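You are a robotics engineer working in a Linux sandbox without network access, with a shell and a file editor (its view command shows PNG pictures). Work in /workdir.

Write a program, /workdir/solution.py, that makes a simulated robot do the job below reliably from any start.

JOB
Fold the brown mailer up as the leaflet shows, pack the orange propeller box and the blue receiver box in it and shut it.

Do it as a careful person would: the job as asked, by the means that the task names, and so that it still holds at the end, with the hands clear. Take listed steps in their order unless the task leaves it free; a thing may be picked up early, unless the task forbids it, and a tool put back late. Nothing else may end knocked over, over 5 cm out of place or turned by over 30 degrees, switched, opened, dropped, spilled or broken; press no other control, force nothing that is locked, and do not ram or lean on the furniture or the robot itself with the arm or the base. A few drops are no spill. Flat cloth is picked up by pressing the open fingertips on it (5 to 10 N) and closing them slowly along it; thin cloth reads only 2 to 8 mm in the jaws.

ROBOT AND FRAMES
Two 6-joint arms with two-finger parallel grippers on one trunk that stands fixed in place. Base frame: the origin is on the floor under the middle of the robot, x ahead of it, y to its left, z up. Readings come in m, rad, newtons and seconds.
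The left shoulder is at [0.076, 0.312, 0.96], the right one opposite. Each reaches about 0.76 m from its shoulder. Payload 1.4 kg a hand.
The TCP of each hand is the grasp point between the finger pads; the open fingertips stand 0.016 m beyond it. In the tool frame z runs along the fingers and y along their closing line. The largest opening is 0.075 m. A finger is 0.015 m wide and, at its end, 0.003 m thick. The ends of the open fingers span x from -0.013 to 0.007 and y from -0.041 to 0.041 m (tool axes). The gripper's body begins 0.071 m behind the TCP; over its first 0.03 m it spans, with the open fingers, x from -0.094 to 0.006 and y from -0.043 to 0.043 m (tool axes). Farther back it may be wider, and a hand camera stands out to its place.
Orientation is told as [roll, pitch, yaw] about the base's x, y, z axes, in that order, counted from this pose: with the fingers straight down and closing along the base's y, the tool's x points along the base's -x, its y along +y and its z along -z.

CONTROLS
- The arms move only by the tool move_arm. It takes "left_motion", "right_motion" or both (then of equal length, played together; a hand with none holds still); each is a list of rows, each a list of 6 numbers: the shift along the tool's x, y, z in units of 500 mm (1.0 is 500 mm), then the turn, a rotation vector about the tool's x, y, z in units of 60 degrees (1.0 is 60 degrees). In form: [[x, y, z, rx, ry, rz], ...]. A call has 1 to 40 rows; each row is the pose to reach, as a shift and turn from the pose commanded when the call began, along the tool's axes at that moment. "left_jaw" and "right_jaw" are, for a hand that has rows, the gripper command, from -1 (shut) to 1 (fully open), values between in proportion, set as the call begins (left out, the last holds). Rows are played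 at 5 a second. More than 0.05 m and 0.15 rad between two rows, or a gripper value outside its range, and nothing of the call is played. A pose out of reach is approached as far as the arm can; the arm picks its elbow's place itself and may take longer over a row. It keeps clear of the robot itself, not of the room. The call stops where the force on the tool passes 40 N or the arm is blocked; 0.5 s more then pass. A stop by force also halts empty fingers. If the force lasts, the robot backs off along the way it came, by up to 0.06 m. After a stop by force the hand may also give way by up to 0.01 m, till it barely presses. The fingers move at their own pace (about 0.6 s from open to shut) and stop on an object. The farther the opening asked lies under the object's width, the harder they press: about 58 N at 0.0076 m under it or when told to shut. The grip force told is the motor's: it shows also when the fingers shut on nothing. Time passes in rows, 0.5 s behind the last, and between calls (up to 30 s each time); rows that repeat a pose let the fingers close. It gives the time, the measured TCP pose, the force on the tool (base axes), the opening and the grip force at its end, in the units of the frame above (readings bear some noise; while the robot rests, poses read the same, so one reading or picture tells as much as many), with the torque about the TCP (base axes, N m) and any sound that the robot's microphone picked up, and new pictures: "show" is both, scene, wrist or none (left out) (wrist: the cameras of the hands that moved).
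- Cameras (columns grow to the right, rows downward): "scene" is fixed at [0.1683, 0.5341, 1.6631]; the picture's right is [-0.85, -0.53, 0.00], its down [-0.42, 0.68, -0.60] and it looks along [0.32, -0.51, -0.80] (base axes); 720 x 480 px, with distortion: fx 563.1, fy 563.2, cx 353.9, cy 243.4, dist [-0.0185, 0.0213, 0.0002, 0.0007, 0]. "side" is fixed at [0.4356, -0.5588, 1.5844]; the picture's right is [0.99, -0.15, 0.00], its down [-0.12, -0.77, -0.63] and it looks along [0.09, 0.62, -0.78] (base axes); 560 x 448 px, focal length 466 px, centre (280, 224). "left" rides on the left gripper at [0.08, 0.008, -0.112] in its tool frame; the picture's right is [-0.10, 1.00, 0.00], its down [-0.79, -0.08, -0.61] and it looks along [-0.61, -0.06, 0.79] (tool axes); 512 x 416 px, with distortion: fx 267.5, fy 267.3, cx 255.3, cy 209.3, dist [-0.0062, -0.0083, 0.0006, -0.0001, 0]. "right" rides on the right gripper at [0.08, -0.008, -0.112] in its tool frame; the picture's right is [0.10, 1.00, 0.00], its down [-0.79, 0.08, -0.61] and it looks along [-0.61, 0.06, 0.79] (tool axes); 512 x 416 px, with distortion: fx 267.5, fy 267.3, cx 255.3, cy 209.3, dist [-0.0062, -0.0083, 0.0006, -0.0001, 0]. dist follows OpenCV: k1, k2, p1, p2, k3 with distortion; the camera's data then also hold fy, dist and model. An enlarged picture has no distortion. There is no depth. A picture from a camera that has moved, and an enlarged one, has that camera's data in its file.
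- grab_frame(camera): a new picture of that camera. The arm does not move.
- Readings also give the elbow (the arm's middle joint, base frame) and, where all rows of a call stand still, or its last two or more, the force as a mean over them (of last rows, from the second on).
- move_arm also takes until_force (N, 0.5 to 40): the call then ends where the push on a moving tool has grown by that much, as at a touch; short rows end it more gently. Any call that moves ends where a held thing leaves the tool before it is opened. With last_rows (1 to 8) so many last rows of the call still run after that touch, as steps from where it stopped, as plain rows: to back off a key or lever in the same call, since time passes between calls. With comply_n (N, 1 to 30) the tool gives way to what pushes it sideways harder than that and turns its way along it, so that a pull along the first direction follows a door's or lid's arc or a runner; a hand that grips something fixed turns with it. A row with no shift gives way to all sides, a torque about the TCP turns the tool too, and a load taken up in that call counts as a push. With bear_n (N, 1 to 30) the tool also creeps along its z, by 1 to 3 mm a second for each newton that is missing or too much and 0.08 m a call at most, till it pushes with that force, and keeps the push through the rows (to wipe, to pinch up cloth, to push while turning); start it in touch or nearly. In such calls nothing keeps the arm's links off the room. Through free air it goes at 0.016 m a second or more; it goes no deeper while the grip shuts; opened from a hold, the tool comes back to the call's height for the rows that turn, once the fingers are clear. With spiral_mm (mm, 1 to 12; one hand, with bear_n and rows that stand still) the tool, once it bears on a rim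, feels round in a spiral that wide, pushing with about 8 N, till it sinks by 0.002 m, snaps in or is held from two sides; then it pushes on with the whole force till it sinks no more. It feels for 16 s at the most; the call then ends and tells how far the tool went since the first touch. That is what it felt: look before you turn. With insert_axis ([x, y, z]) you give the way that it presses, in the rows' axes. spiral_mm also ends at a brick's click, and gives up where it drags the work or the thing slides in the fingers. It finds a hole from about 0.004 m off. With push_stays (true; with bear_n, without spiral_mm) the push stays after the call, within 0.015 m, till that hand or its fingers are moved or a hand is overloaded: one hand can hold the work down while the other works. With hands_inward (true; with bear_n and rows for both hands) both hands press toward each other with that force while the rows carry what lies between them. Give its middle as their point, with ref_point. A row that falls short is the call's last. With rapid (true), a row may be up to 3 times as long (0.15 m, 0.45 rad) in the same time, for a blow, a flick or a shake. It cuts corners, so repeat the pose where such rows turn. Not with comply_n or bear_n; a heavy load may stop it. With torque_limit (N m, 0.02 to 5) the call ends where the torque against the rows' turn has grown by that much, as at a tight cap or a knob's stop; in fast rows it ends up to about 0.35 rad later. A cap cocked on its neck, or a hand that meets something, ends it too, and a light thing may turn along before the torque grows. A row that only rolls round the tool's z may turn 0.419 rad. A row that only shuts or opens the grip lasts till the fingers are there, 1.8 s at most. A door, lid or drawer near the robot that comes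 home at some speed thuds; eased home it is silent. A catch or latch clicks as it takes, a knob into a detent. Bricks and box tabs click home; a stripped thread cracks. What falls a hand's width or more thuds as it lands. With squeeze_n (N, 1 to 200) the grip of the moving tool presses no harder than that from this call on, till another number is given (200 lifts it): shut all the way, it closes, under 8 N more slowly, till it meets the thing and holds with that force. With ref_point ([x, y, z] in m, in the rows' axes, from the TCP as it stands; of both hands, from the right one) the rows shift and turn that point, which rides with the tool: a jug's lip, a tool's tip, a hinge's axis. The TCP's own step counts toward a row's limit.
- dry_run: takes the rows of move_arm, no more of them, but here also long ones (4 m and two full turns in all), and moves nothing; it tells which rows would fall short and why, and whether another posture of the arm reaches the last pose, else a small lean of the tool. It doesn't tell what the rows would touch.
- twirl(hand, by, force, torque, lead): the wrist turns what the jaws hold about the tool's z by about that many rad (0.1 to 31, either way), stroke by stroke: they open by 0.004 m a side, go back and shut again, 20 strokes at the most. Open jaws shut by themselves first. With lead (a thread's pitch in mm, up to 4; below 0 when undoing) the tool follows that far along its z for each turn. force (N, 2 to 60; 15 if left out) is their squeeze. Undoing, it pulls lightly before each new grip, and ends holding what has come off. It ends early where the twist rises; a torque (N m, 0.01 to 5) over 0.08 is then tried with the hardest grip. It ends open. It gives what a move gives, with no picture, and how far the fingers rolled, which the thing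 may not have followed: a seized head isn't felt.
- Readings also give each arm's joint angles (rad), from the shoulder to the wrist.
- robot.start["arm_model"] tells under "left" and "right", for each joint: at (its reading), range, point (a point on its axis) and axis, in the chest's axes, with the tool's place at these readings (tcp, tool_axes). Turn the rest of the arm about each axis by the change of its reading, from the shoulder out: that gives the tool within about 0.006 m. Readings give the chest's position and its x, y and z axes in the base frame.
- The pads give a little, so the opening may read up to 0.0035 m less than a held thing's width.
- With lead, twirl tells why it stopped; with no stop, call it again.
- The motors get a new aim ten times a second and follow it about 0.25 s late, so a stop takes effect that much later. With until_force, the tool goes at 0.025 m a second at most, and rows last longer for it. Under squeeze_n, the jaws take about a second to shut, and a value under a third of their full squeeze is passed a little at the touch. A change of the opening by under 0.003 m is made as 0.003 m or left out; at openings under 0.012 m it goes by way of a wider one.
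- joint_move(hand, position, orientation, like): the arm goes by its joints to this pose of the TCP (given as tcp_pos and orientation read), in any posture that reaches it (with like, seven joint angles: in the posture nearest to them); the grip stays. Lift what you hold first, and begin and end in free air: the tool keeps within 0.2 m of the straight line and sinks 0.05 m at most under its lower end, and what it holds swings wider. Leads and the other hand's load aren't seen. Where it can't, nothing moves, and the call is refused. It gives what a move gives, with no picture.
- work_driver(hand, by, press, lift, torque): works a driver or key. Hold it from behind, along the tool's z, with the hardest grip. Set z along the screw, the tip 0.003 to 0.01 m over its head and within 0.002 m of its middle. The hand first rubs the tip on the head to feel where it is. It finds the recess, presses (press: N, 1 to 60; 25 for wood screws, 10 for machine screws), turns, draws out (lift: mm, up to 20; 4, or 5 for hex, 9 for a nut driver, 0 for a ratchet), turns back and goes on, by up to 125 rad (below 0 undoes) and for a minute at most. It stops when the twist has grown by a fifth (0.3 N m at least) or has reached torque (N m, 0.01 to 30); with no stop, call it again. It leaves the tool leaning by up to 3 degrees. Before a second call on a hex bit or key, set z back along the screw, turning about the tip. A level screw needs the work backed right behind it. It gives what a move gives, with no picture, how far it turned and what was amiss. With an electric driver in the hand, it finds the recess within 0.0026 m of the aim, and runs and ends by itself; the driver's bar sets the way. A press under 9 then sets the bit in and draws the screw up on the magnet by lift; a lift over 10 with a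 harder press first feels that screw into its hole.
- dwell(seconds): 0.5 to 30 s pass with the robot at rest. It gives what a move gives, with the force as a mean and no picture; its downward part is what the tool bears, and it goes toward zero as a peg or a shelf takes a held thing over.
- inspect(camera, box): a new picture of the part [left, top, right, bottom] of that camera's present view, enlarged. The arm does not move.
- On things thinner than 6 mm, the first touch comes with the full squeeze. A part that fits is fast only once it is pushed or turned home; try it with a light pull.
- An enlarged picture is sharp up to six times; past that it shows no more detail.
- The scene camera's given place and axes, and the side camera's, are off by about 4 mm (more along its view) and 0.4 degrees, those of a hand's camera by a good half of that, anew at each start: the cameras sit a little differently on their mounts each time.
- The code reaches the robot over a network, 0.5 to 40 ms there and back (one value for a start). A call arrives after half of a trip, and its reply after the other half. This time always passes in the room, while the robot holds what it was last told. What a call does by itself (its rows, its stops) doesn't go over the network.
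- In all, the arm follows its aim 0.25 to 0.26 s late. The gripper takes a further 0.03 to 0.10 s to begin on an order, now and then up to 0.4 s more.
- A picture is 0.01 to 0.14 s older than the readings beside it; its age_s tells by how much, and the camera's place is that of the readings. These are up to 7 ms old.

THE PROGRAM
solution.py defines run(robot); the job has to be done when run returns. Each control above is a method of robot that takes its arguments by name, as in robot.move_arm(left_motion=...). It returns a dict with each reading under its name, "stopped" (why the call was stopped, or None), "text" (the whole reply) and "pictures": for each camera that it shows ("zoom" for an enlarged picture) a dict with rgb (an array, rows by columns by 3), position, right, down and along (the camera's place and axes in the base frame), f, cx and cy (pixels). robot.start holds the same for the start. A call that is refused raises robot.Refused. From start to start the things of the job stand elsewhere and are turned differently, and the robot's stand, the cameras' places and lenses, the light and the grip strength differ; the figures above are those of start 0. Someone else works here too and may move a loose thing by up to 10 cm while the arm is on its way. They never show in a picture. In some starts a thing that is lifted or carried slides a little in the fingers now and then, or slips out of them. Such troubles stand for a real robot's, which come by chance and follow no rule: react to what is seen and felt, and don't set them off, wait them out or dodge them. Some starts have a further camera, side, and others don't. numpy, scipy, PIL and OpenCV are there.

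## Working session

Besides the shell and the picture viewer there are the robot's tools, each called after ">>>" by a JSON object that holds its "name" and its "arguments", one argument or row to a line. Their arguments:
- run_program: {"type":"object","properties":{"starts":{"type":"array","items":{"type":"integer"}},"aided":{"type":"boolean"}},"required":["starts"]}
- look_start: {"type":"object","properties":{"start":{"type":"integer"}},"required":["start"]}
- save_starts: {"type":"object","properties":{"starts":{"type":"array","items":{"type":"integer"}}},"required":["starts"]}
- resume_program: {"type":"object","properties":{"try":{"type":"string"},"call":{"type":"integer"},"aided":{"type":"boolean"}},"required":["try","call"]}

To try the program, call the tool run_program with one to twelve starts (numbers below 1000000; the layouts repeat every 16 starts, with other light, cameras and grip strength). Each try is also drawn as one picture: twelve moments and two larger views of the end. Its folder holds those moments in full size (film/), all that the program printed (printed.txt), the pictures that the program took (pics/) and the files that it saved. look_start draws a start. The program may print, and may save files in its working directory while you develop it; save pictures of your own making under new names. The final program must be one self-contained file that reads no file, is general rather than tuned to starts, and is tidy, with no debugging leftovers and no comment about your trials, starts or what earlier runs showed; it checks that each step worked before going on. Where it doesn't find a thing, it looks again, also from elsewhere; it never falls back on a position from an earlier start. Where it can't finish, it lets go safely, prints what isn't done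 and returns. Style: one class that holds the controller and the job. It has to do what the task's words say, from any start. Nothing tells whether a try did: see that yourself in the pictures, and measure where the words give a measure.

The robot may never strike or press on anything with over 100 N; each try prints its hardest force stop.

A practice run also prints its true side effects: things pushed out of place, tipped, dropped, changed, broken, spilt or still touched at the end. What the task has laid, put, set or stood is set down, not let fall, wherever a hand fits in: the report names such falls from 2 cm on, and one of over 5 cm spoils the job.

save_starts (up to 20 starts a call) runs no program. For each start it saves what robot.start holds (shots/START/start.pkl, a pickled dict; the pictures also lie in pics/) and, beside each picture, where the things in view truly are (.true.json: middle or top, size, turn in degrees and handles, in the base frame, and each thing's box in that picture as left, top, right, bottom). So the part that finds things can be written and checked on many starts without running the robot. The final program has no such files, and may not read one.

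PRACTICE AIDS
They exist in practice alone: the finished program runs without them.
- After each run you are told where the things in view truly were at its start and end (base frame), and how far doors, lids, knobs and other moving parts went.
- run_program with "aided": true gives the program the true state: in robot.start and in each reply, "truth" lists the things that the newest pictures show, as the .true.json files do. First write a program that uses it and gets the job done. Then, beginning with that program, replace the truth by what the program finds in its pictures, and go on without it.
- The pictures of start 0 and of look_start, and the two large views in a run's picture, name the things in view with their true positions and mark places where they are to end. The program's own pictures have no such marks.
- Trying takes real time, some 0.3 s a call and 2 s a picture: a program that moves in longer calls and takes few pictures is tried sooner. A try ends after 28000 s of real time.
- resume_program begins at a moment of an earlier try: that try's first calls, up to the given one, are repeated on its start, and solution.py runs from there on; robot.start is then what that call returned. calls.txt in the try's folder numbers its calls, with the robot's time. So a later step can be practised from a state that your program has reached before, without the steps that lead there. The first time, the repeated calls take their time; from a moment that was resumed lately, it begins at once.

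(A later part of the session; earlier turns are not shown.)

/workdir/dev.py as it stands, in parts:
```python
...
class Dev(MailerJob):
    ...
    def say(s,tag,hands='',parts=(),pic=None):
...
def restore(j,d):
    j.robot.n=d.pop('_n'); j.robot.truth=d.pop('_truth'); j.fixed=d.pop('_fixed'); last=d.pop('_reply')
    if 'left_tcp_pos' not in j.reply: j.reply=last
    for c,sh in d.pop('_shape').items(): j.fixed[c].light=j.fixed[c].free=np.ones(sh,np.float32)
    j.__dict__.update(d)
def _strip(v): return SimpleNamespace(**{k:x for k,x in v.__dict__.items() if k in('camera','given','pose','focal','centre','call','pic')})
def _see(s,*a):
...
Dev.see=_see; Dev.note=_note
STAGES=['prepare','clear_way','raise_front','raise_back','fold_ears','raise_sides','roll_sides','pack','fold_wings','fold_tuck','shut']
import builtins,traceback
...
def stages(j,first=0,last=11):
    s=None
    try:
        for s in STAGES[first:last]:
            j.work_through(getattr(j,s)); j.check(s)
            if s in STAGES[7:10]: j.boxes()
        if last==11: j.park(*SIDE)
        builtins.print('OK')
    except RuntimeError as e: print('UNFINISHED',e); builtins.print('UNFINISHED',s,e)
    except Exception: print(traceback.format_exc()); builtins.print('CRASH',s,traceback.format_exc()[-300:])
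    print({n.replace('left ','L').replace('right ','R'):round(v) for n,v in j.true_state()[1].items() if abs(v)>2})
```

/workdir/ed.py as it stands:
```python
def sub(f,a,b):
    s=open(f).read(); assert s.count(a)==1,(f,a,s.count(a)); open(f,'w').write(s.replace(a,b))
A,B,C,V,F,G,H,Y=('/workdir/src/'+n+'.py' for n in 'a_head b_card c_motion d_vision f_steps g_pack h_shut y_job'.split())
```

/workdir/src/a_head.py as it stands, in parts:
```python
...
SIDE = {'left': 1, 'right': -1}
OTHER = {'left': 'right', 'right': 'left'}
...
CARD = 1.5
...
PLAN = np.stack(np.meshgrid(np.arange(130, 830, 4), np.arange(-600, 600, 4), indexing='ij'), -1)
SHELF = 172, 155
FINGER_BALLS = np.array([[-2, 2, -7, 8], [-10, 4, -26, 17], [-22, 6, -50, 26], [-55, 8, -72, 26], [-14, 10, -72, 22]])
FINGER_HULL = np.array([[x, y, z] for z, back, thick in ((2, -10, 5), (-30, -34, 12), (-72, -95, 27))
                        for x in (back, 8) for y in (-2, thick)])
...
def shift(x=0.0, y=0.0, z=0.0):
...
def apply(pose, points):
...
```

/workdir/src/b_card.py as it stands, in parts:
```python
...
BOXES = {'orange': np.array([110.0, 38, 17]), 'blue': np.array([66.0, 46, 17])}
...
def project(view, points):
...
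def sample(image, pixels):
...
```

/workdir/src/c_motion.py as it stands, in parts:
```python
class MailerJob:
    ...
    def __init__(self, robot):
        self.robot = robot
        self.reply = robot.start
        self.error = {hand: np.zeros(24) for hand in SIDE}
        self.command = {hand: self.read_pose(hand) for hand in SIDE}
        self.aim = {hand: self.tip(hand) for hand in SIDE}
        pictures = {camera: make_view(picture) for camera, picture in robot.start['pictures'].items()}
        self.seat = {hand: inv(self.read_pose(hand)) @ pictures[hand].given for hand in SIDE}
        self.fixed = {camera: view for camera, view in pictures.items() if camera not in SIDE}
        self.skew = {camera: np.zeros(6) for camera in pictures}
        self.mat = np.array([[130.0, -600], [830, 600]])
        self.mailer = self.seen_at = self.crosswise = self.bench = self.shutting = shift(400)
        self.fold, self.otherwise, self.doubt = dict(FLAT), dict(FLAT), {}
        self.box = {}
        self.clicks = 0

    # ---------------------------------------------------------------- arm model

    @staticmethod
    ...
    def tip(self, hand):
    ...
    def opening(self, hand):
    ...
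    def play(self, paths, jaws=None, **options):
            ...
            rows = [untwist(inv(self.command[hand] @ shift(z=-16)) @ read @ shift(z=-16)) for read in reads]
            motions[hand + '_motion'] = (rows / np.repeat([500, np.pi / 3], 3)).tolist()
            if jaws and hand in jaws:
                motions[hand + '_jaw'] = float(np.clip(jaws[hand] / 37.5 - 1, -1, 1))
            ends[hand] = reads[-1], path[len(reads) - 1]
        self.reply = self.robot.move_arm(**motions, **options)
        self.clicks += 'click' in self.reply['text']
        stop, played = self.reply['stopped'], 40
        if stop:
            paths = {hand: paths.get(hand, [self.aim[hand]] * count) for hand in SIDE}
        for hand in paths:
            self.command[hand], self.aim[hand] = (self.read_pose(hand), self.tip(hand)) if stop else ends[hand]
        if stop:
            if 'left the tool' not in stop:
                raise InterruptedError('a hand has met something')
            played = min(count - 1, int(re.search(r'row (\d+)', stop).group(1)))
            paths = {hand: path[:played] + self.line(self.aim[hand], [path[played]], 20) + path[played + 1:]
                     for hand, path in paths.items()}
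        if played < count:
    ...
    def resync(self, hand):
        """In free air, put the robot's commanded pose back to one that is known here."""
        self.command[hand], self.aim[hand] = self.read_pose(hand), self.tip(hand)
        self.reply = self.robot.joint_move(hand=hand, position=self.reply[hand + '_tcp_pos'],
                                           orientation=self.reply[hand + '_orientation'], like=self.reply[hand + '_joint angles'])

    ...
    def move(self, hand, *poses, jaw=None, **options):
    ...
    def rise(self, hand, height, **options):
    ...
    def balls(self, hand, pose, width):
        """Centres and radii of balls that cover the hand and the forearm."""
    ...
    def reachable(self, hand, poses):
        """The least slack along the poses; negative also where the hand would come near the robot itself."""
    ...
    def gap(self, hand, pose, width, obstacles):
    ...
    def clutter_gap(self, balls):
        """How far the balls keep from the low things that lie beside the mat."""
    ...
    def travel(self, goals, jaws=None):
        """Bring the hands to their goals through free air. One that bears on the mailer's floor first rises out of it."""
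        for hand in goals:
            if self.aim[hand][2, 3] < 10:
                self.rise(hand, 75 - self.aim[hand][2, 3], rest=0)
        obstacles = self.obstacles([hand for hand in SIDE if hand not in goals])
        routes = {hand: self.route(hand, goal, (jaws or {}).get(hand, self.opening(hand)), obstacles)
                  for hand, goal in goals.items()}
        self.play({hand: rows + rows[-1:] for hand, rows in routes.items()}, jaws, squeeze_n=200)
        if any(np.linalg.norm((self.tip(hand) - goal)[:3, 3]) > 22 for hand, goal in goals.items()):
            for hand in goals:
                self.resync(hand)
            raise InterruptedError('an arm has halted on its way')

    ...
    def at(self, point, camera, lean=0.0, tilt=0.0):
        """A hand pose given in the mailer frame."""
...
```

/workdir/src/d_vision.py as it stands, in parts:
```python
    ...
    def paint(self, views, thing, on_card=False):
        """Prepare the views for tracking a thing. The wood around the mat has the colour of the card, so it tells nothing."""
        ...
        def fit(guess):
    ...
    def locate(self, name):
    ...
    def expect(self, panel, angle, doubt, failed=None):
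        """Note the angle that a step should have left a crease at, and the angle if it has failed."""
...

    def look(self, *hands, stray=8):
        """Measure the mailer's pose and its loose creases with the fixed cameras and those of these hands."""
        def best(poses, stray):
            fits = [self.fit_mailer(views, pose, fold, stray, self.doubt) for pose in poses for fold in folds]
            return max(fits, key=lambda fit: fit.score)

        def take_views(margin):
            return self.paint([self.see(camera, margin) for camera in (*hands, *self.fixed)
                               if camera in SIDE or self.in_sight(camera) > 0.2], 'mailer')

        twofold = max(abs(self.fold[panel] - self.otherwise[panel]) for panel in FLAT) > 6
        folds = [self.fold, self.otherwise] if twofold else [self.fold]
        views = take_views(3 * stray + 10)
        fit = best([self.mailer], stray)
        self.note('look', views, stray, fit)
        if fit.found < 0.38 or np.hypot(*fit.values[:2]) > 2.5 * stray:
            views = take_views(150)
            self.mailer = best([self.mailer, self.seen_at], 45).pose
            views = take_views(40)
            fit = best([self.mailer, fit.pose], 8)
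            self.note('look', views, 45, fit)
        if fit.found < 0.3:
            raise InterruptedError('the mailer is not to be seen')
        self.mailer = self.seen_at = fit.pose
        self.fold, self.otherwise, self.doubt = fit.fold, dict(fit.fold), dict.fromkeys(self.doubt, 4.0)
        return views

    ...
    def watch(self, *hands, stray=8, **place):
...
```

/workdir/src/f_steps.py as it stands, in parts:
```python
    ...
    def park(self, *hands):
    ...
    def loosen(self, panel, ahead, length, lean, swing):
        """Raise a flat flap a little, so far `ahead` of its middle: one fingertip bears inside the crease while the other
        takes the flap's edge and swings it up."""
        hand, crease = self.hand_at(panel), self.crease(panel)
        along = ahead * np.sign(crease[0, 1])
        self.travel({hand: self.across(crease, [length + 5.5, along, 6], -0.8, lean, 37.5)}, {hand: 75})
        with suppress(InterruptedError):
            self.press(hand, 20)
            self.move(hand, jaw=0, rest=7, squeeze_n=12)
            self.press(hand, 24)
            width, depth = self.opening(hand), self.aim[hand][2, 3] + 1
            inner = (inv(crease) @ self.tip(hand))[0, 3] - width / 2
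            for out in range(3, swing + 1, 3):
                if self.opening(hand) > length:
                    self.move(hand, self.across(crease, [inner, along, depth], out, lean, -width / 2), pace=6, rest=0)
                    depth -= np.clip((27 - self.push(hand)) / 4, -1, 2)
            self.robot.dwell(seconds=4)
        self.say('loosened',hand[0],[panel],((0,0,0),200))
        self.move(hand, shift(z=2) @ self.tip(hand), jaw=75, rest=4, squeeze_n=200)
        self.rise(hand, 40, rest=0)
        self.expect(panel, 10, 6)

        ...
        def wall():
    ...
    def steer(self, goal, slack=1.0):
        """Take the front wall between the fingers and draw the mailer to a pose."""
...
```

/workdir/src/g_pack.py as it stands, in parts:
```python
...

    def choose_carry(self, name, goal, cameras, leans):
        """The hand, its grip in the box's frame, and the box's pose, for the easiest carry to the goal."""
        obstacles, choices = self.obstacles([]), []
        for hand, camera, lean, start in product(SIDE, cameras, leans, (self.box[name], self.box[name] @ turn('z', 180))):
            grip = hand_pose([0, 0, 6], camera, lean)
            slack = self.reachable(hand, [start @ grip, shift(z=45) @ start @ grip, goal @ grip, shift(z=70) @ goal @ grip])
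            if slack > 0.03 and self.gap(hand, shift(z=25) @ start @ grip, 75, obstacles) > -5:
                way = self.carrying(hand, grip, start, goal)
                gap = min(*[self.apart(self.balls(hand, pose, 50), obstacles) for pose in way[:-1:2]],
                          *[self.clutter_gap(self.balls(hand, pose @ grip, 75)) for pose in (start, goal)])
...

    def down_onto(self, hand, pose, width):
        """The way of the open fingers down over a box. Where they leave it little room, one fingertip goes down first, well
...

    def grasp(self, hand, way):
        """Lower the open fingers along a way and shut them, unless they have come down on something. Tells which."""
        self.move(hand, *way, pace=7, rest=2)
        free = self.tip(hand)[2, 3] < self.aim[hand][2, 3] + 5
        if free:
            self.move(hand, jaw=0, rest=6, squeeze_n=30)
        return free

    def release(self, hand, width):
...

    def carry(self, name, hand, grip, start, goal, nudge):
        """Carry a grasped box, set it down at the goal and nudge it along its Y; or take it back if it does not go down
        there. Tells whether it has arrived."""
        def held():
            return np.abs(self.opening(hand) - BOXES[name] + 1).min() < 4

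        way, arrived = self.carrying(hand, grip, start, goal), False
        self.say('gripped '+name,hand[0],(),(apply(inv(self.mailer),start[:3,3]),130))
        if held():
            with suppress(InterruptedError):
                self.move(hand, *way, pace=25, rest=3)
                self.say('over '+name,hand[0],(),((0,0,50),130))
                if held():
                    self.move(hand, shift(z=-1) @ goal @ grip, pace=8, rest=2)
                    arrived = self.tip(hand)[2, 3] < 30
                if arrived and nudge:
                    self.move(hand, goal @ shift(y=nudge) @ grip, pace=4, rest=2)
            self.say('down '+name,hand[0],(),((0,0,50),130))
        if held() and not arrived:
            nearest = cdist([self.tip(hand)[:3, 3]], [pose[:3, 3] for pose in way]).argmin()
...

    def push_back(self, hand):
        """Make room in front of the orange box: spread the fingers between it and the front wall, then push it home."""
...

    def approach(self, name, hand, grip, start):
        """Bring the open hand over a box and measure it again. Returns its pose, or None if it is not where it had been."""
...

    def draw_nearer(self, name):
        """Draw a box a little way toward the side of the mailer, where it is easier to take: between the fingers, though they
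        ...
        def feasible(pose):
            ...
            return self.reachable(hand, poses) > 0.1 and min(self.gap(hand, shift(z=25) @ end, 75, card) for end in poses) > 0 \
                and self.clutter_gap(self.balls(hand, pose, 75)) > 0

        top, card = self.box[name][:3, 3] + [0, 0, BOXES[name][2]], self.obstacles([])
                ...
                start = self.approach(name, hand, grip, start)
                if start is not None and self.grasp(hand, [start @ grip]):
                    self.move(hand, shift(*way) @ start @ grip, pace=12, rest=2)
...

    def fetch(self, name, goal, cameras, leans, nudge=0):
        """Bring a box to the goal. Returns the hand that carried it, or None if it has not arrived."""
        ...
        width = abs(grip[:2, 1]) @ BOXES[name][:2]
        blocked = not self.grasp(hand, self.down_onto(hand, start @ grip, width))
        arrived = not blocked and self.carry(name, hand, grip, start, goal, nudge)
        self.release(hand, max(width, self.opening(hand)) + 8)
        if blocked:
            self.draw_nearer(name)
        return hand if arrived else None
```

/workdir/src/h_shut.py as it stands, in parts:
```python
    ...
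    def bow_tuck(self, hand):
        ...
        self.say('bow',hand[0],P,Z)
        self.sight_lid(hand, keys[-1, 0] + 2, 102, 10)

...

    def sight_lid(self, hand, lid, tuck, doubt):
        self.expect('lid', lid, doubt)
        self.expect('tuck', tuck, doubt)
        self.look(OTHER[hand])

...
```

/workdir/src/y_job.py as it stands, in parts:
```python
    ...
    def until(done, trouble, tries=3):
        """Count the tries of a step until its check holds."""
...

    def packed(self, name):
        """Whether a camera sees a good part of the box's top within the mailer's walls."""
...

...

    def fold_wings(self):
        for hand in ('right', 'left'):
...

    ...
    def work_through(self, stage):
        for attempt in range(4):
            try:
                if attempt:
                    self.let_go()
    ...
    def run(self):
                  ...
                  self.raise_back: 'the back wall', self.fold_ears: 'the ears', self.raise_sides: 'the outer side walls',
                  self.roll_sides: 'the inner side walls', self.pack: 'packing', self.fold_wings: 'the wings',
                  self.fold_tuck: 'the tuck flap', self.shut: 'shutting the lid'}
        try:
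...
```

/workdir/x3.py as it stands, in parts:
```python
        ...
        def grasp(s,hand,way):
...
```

```bash
cd /workdir && cat > /tmp/e.py <<'EOF'
from ed import *
# the commanded pose after a stop
sub(C,"""        self.clicks = 0
""","""        self.clicks = 0
        self.adrift = set()
        self.least_found = 0.3
""")
sub(C,"""        if stop:
            paths = {hand: paths.get(hand, [self.aim[hand]] * count) for hand in SIDE}
""","""        if stop:
            paths, self.adrift = {hand: paths.get(hand, [self.aim[hand]] * count) for hand in SIDE}, set(SIDE)
""")
sub(C,'''        """In free air, put the robot's commanded pose back to one that is known here."""
''','''        """In free air, put the robot's commanded pose back to one that is known here. After a stop it is not."""
        self.adrift.discard(hand)
''')
sub(C,"""                self.rise(hand, 75 - self.aim[hand][2, 3], rest=0)
        obstacles""","""                self.rise(hand, 75 - self.aim[hand][2, 3], rest=0)
            if hand in self.adrift:
                self.resync(hand)
        obstacles""")
# looks in poor light
sub(V,'''    def look(self, *hands, stray=8):
        """Measure the mailer's pose and its loose creases with the fixed cameras and those of these hands."""''',
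'''    def look(self, *hands, stray=8, shaded=0.0):
        """Measure the mailer's pose and its loose creases with the fixed cameras and those of these hands. The share of its
        edges that must be found is less by the share that is `shaded`."""''')
sub(V,"if fit.found < 0.38 or","if fit.found + shaded < 0.38 or")
sub(V,"if fit.found < 0.3:","if fit.found + shaded < self.least_found:")
sub(H,"self.sight_lid(hand, keys[-1, 0] + 2, 102, 10)","self.sight_lid(hand, keys[-1, 0] + 2, 102, 10, shaded=0.09)")
sub(H,"def sight_lid(self, hand, lid, tuck, doubt):","def sight_lid(self, hand, lid, tuck, doubt, **options):")
sub(H,"""        self.expect('tuck', tuck, doubt)
        self.look(OTHER[hand])""","""        self.expect('tuck', tuck, doubt)
        self.look(OTHER[hand], **options)""")
sub(Y,"""        for attempt in range(4):
            try:
""","""        for attempt, self.least_found in enumerate((0.3, 0.3, 0.25, 0.25)):
            try:
""")
# boxes beside the things around the mat
sub(G,"""    def choose_carry(self""",'''    def clear_of_clutter(self, pose):
        """Whether the open fingers keep off the low things that lie beside the mat."""
        fingers = np.vstack([(FINGER_HULL[:8] + [0, 37.5, 0]) * [1, side, 1] for side in (1, -1)])
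        across = apply(pose, fingers)[:, 1]
        return self.mat[0, 1] - CLUTTER['right'] < across.min() and across.max() < self.mat[1, 1] + CLUTTER['left']

    def choose_carry(self''')
sub(A,"SHELF = 172, 155\n","SHELF = 172, 155\nCLUTTER = {'left': 40, 'right': 70}\n")
sub(G,"if slack > 0.03 and self.gap(hand, shift(z=25) @ start @ grip, 75, obstacles) > -5:",
"if slack > 0.03 and self.clear_of_clutter(start @ grip) \\\n                    and self.gap(hand, shift(z=25) @ start @ grip, 75, obstacles) > -5:")
sub(G,"and self.clutter_gap(self.balls(hand, pose, 75)) > 0\n","and self.clear_of_clutter(pose)\n")
sub(G,'''    def grasp(self, hand, way):
        """Lower the open fingers along a way and shut them, unless they have come down on something. Tells which."""
        self.move(hand, *way, pace=7, rest=2)
        free = self.tip(hand)[2, 3] < self.aim[hand][2, 3] + 5
        if free:
            self.move(hand, jaw=0, rest=6, squeeze_n=30)
        return free
''','''    def grasp(self, name, hand, way):
        """Lower the open fingers along a way and shut them, unless they have come down on something. Tells whether they
        hold the box and nothing else."""
        self.move(hand, *way, pace=7, rest=2)
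        if self.tip(hand)[2, 3] < self.aim[hand][2, 3] + 5:
            self.move(hand, jaw=0, rest=6, squeeze_n=30)
        return np.abs(self.opening(hand) - BOXES[name] + 1).min() < 2.2
''')
sub(G,'''    def carry(self, name, hand''','''    def carry(self, name, hand''')
sub(G,"""        def held():
            return np.abs(self.opening(hand) - BOXES[name] + 1).min() < 4
""","""        def held():
            return self.opening(hand) > 10
""")
sub(G,"""        if held():
            with suppress(InterruptedError):
                self.move(hand, *way, pace=25, rest=3)
                self.say('over '+name,hand[0],(),((0,0,50),130))
                if held():
                    self.move(hand, shift(z=-1) @ goal @ grip, pace=8, rest=2)
                    arrived = self.tip(hand)[2, 3] < 30
                if arrived and nudge:
                    self.move(hand, goal @ shift(y=nudge) @ grip, pace=4, rest=2)
            self.say('down '+name,hand[0],(),((0,0,50),130))
""","""        with suppress(InterruptedError):
            self.move(hand, *way, pace=25, rest=3)
            self.say('over '+name,hand[0],(),((0,0,50),130))
            if held():
                self.move(hand, shift(z=-1) @ goal @ grip, pace=8, rest=2)
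                arrived = self.tip(hand)[2, 3] < 30
            if arrived and nudge:
                self.move(hand, goal @ shift(y=nudge) @ grip, pace=4, rest=2)
        self.say('down '+name,hand[0],(),((0,0,50),130))
""")
sub(G,"self.grasp(hand, [start @ grip])","self.grasp(name, hand, [start @ grip])")
sub(G,"""        blocked = not self.grasp(hand, self.down_onto(hand, start @ grip, width))
        arrived = not blocked and self.carry(name, hand, grip, start, goal, nudge)
        self.release(hand, max(width, self.opening(hand)) + 8)
        if blocked:
            self.draw_nearer(name)
""","""        taken = self.grasp(name, hand, self.down_onto(hand, start @ grip, width))
        arrived = taken and self.carry(name, hand, grip, start, goal, nudge)
        self.release(hand, max(width, self.opening(hand)) + 8)
        if not taken:
            self.locate(name)
            self.draw_nearer(name)
""")
# the blue box against the front wall
sub(G,"""    def approach(self""",'''    def draw_off_wall(self, x):
        """Take the blue box by its ends where it lies in the mailer, and draw it away from the front wall."""
        hand, pose = max(product(SIDE, [self.at([x, -20, CARD + 6], -90, lean) for lean in (21, 15, 26)]),
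                         key=lambda choice: min(0.1, self.reachable(choice[0], [choice[1], shift(z=70) @ choice[1]])))
        self.park(OTHER[hand])
        self.travel({hand: shift(z=70) @ pose}, {hand: 75})
        if self.grasp('blue', hand, self.down_onto(hand, pose, BOXES['blue'][0])):
            self.say('regripped blue',hand[0],['front'],((0,0,50),130))
            self.move(hand, shift(*20 * self.mailer[:3, 1]) @ pose, pace=4, rest=2)
        self.say('drawn blue',hand[0],['front'],((0,0,50),130))
        self.release(hand, 75)

    def approach(self''')
i=open(Y).read(); a=i.index("    def packed(self"); b=i.index("    def fold_wings")
open(Y,'w').write(i[:a]+'''    def top_seen(self, name):
        """For each camera, the hands' first, at which of the places within the mailer's walls it sees a box's top."""
        views = self.paint(self.watch(*SIDE), name, on_card=True)
        return np.array([sample(view.colour * view.free, project(view, apply(self.mailer, INSIDE))) > 0.5 for view in views])

    def packed(self, name):
        return 4 * self.top_seen(name).sum(1).max() > 0.2 * BOXES[name][:2].prod()

    def pack(self):
        for name, y, *manner in (('orange', 6, (0, 180), (15, 5, 28, 36)), ('blue', -20, (-90,), (21, 15, 26), 18)):
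            for attempt in self.until(lambda: self.packed(name), f'the {name} box is not packed', 6):
                self.steer(self.bench, 1 if attempt else 2)
                self.locate(name)
                hand = self.fetch(name, self.mailer @ shift(0, y, CARD), *manner)
                if hand and name == 'orange':
                    self.push_back(hand)

    def clear_front(self):
        """See to it that the blue box leaves the tuck flap its room behind the front wall."""
        for _ in range(3):
            top = INSIDE[self.top_seen('blue')[:2].all(0)]
            self.say('blue top %d %s'%(len(top),len(top) and (np.percentile(top[:, 1], 95), np.percentile(top[:, 0], [3, 97]).mean())))
            if len(top) < 30 or np.percentile(top[:, 1], 95) > 1:
                return
            self.draw_off_wall(np.percentile(top[:, 0], [3, 97]).mean())

'''+i[b:])
sub(Y,"""self.pack: 'packing', self.fold_wings: 'the wings',
                  self.fold_tuck: 'the tuck flap', self.shut""","""self.pack: 'packing', self.clear_front: 'room for the tuck flap',
                  self.fold_wings: 'the wings', self.fold_tuck: 'the tuck flap', self.shut""")
sub(A,"SHELF = 172","INSIDE = np.mgrid[-78:79:2, -48:49:2, 18:19].reshape(3, -1).T\nSHELF = 172")
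sub('dev.py',"'pack','fold_wings'","'pack','clear_front','fold_wings'")
sub('dev.py',"last=11","last=12"); sub('dev.py',"last==11","last==12"); sub('dev.py',"STAGES[7:10]","STAGES[7:11]")
sub('dev.py',"    j.__dict__.update(d)\n","    j.adrift=set(); j.least_found=.3; j.__dict__.update(d)\n")
EOF
PYTHONPATH=. python /tmp/e.py && python mk.py && python lint.py; cat x4.py | head -20; awk '$1>=545 && $1<=575 {printf "%s:%s:%s ", $1,$2,$4}' runs/104_start157/calls.txt; grep -n '"time\|call' runs/104_start157/pics/596_left.json | head
```

```text
unused def __init__
carry unused {'name'}
def tell(j,tag,hand,crease,panel,pic=True):
    if pic: j.zoom((0,0,0),200)
    T=inv(crease)@j.tip(hand); A=inv(crease)@j.aim[hand]; w=j.opening(hand); y=T[:3,1]*np.sign(T[0,1]); ya=A[:3,1]*np.sign(A[0,1])
    M,f=j.true_state(); D=(inv(crease)@M@inv(j.mailer)@crease)
    print(tag,'in',_i((T[:3,3]-y*w/2)),'out %.1f %.1f'%tuple((T[:3,3]+y*w/2)[::2]),'tilt %.1f/%.1f'%(np.degrees(y[2]),np.degrees(ya[2])),'e',_i(T[:3,3]-A[:3,3]),'F',_i(crease[:3,:3].T@j.reply[hand+'_force']),'w%.1f g%.0f'%(w,j.reply[hand+'_finger_force']),'| %.0f'%f[panel],'sh %.1f'%D[0,3])
def loosen(j,panel,along,length,lean,F=25,sq=12,t0=-.8):
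    hand, crease, width = j.hand_at(panel), j.crease(panel), 75
    j.travel({hand: j.across(crease, [length + 5.5, along, 6], t0, lean, width / 2)}, {hand: width})
    tell(j,'air',hand,crease,panel)
    j.press([hand], F)
    tell(j,'down',hand,crease,panel,0)
    j.move(hand, jaw=0, rest=7, squeeze_n=sq)
    tell(j,'shut',hand,crease,panel)
    width, depth = j.opening(hand), j.aim[hand][2, 3] + 1.5
    inner = (inv(crease) @ j.tip(hand))[0, 3] - width / 2
    for out in np.arange(3, 37, 3):
        if j.opening(hand) < length - 4: break
        j.move(hand, j.across(crease, [inner, along, depth], out, lean, -width / 2), pace=6, rest=0, squeeze_n=sq)
        depth -= np.clip((F+2 - j.push(hand)) / 4, -1, 2)
        if out%6==0 or j.opening(hand)<length-4: tell(j,out,hand,crease,panel)
545:1055.1:grab_frame 546:1055.2:grab_frame 547:1055.2:inspect 548:1059.5:move_arm 549:1064.7:move_arm 550:1066.5:move_arm 551:1068.4:move_arm 552:1074.5:move_arm 553:1076.3:move_arm 554:1077.6:move_arm 555:1082.7:move_arm 556:1082.7:grab_frame 557:1082.8:grab_frame 558:1082.8:inspect 559:1085.9:move_arm 560:1091.3:move_arm 561:1094.2:move_arm 562:1097.6:move_arm 563:1100.1:move_arm 564:1100.8:move_arm 565:1101.5:move_arm 566:1102.2:move_arm 567:1103.0:move_arm 568:1103.7:move_arm 569:1104.4:move_arm 570:1105.1:move_arm 571:1105.9:move_arm 572:1106.6:move_arm 573:1107.3:move_arm 574:1107.3:grab_frame 575:1107.4:inspect 
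```

```bash
cd /workdir && ls && wc -l src/*.py solution.py && python lint.py
```

```text
bx.py
cal.pkl
cal1.py
cal2.py
cal3.py
calc.py
cast.pkl
dev.py
ed.py
ev.py
ev_new.pkl
ev_new.txt
evs.py
final_092.py
final_099.py
final_100.py
final_103.py
fit.py
geo.py
lg.sh
lib0.py
lib1.py
lint.py
mk.py
o0.txt
o1.txt
off.py
old
p.sh
packrows.pkl
packset.pkl
pics
pics.py
rp.py
runs
sh.py
shots
sm.sh
solution.py
src
start0
t.py
t1.py
t10.py
t11.py
t12.py
t13.py
t14.py
t15.py
t16.py
t17.py
t18.py
t19.py
t2.py
t20.py
t21.py
t3.py
t5.py
t6.py
t7.py
t8.py
t9.py
util.py
v
ver.py
vp.py
vt.py
vt1.py
vt2.py
vt3.py
vt4.py
vt5.py
x.py
x1.py
x2.py
x3.py
x4.py
    92 src/a_head.py
   239 src/b_card.py
   274 src/c_motion.py
   244 src/d_vision.py
   342 src/f_steps.py
   157 src/g_pack.py
   142 src/h_shut.py
   227 src/y_job.py
     4 src/z_run.py
  1671 solution.py
  3392 total
unused def __init__
carry unused {'name'}
```

```bash
cd /workdir && cat src/g_pack.py
```

```text
    # ---------------------------------------------------------------- the two boxes

    def carrying(self, hand, grip, start, goal):
        """The way of a hand that carries a box low over the table to above the goal. Into the mailer it goes from one end,
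        having turned well clear of it."""
        stops = [shift(z=24) @ start, shift(z=24) @ goal]
        if np.hypot(*(inv(self.mailer) @ goal)[:2, 3]) < 50:
            side = np.sign((inv(self.mailer) @ start)[0, 3])
            stops[1:] = [shift(*self.mailer[:3, :3] @ [side * x, y, z]) @ goal
                         for x, y, z in ((245, -35, 24), (180, -12, 24), (155, -8, 72), (0, 0, 72))]
        return [stops[0] @ grip, *self.swing(hand, *[stop @ grip for stop in stops])]

    def clear_of_clutter(self, pose):
        """Whether the open fingers keep off the low things that lie beside the mat."""
        fingers = np.vstack([(FINGER_HULL[:8] + [0, 37.5, 0]) * [1, side, 1] for side in (1, -1)])
        across = apply(pose, fingers)[:, 1]
        return self.mat[0, 1] - CLUTTER['right'] < across.min() and across.max() < self.mat[1, 1] + CLUTTER['left']

    def choose_carry(self, name, goal, cameras, leans):
        """The hand, its grip in the box's frame, and the box's pose, for the easiest carry to the goal."""
        obstacles, choices = self.obstacles([]), []
        for hand, camera, lean, start in product(SIDE, cameras, leans, (self.box[name], self.box[name] @ turn('z', 180))):
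            grip = hand_pose([0, 0, 6], camera, lean)
            slack = self.reachable(hand, [start @ grip, shift(z=45) @ start @ grip, goal @ grip, shift(z=70) @ goal @ grip])
            if slack > 0.03 and self.clear_of_clutter(start @ grip) \
                    and self.gap(hand, shift(z=25) @ start @ grip, 75, obstacles) > -5:
                way = self.carrying(hand, grip, start, goal)
                gap = min(*[self.apart(self.balls(hand, pose, 50), obstacles) for pose in way[:-1:2]],
                          *[self.clutter_gap(self.balls(hand, pose @ grip, 75)) for pose in (start, goal)])
                ease = min(slack, 0.15) - 0.02 * leans.index(lean) - len(way) / 800 + min(gap, 5) / 150
                if self.reachable(hand, way[::2]) > 0:
                    choices.append((ease + 1e-4 * SIDE[hand] * start[1, 3], hand, grip, start))
        return max(choices, key=lambda choice: choice[0])[1:] if choices else None

    def down_onto(self, hand, pose, width):
        """The way of the open fingers down over a box. Where they leave it little room, one fingertip goes down first, well
        beside the box, and comes up against it before the other follows."""
        def hooking(side):
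            stops = [pose @ shift(y=side * (width / 2 + out)) @ turn('x', side * swing) @ shift(y=-side * 37.5)
                     for out, swing in ((12, 18), (-2, 18), (-2, 0))]
            return [shift(z=32) @ stops[0], *stops]

        def ease(way):
            return min(0.1, self.reachable(hand, way)) + min(10, self.gap(hand, way[0], 75, self.obstacles([]))) / 200

        return max(hooking(1), hooking(-1), key=ease) if width > 55 else [shift(z=32) @ pose, pose]

    def grasp(self, name, hand, way):
        """Lower the open fingers along a way and shut them, unless they have come down on something. Tells whether they
        hold the box and nothing else."""
        self.move(hand, *way, pace=7, rest=2)
        if self.tip(hand)[2, 3] < self.aim[hand][2, 3] + 5:
            self.move(hand, jaw=0, rest=6, squeeze_n=30)
        return np.abs(self.opening(hand) - BOXES[name] + 1).min() < 2.2

    def release(self, hand, width):
        self.move(hand, shift(z=1) @ self.tip(hand), jaw=min(75, width), rest=3, squeeze_n=200)
        self.rise(hand, 80 - self.aim[hand][2, 3])

    def carry(self, name, hand, grip, start, goal, nudge):
        """Carry a grasped box, set it down at the goal and nudge it along its Y; or take it back if it does not go down
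        there. Tells whether it has arrived."""
        def held():
            return self.opening(hand) > 10

        way, arrived = self.carrying(hand, grip, start, goal), False
        self.say('gripped '+name,hand[0],(),(apply(inv(self.mailer),start[:3,3]),130))
        with suppress(InterruptedError):
            self.move(hand, *way, pace=25, rest=3)
            self.say('over '+name,hand[0],(),((0,0,50),130))
            if held():
                self.move(hand, shift(z=-1) @ goal @ grip, pace=8, rest=2)
                arrived = self.tip(hand)[2, 3] < 30
            if arrived and nudge:
                self.move(hand, goal @ shift(y=nudge) @ grip, pace=4, rest=2)
        self.say('down '+name,hand[0],(),((0,0,50),130))
        if held() and not arrived:
            nearest = cdist([self.tip(hand)[:3, 3]], [pose[:3, 3] for pose in way]).argmin()
            self.move(hand, *way[nearest::-1], start @ grip, pace=15, rest=2)
        return arrived

    def push_back(self, hand):
        """Make room in front of the orange box: spread the fingers between it and the front wall, then push it home."""
        def pose(y, z):
            return shift(*apply(self.mailer, [0, y, z]) - self.aim[hand][:3, 3]) @ self.aim[hand]

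        self.move(hand, pose(-22, 60), jaw=0)
        self.move(hand, pose(-22, 8), pose(-13, 8), pace=7, rest=2)
        self.move(hand, jaw=36, rest=3)
        self.say('spread orange',hand[0],['front'],((0,0,50),130))
        self.move(hand, pose(-7, 8), pace=3, rest=2)
        self.say('pushed orange',hand[0],['front'],((0,0,50),130))
        self.move(hand, pose(-10, 10), pose(-10, 80), jaw=12)

    def draw_off_wall(self, x):
        """Take the blue box by its ends where it lies in the mailer, and draw it away from the front wall."""
        hand, pose = max(product(SIDE, [self.at([x, -20, CARD + 6], -90, lean) for lean in (21, 15, 26)]),
                         key=lambda choice: min(0.1, self.reachable(choice[0], [choice[1], shift(z=70) @ choice[1]])))
        self.park(OTHER[hand])
        self.travel({hand: shift(z=70) @ pose}, {hand: 75})
        if self.grasp('blue', hand, self.down_onto(hand, pose, BOXES['blue'][0])):
            self.say('regripped blue',hand[0],['front'],((0,0,50),130))
            self.move(hand, shift(*20 * self.mailer[:3, 1]) @ pose, pace=4, rest=2)
        self.say('drawn blue',hand[0],['front'],((0,0,50),130))
        self.release(hand, 75)

    def approach(self, name, hand, grip, start):
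        """Bring the open hand over a box and measure it again. Returns its pose, or None if it is not where it had been."""
        self.park(OTHER[hand])
        self.travel({hand: shift(z=38) @ start @ grip}, {hand: 75})
        found = self.find_box(name, [self.see(hand)])
        off = inv(start) @ self.box[name]
        swing = wrap(heading(off[:, 0]), 180)
        if found > 0.08 and np.hypot(*off[:2, 3]) < 20 and abs(swing) < 12:
            return start @ shift(*off[:2, 3]) @ turn('z', swing)
        return None

    def draw_nearer(self, name):
        """Draw a box a little way toward the side of the mailer, where it is easier to take: between the fingers, though they
        be askew to it, or where they have no room, under a fingertip."""
        def feasible(pose):
            poses = [pose, shift(z=45) @ pose, shift(*way) @ pose]
            return self.reachable(hand, poses) > 0.1 and min(self.gap(hand, shift(z=25) @ end, 75, card) for end in poses) > 0 \
                and self.clear_of_clutter(pose)

        top, card = self.box[name][:3, 3] + [0, 0, BOXES[name][2]], self.obstacles([])
        hand = 'left' if top[1] > self.mailer[1, 3] else 'right'
        way = [np.clip(top[0], 380, 500), self.bench[1, 3] + 250 * SIDE[hand], top[2]] - top
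        way *= 90 / max(90, np.linalg.norm(way))
        for skew, lean, end in product((0, 12, -12, 22, -22, 30, -30), (15, 28, 38), (0, 180)):
            grip, start = hand_pose([BOXES[name][0] / 8, 0, 7], skew, lean), self.box[name] @ turn('z', end)
            if feasible(start @ grip):
                start = self.approach(name, hand, grip, start)
                if start is not None and self.grasp(name, hand, [start @ grip]):
                    self.move(hand, shift(*way) @ start @ grip, pace=12, rest=2)
                return self.release(hand, 75)
        self.park(OTHER[hand])
        self.slide({hand: np.linspace(top, top + way, 20)})

    def fetch(self, name, goal, cameras, leans, nudge=0):
        """Bring a box to the goal. Returns the hand that carried it, or None if it has not arrived."""
        choice = self.choose_carry(name, goal, cameras, leans)
        if not choice:
            return self.draw_nearer(name)
        hand, grip, start = choice
        start = self.approach(name, hand, grip, start)
        if start is None:
            return None
        width = abs(grip[:2, 1]) @ BOXES[name][:2]
        taken = self.grasp(name, hand, self.down_onto(hand, start @ grip, width))
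        arrived = taken and self.carry(name, hand, grip, start, goal, nudge)
        self.release(hand, max(width, self.opening(hand)) + 8)
        if not taken:
            self.locate(name)
            self.draw_nearer(name)
        return hand if arrived else None
```

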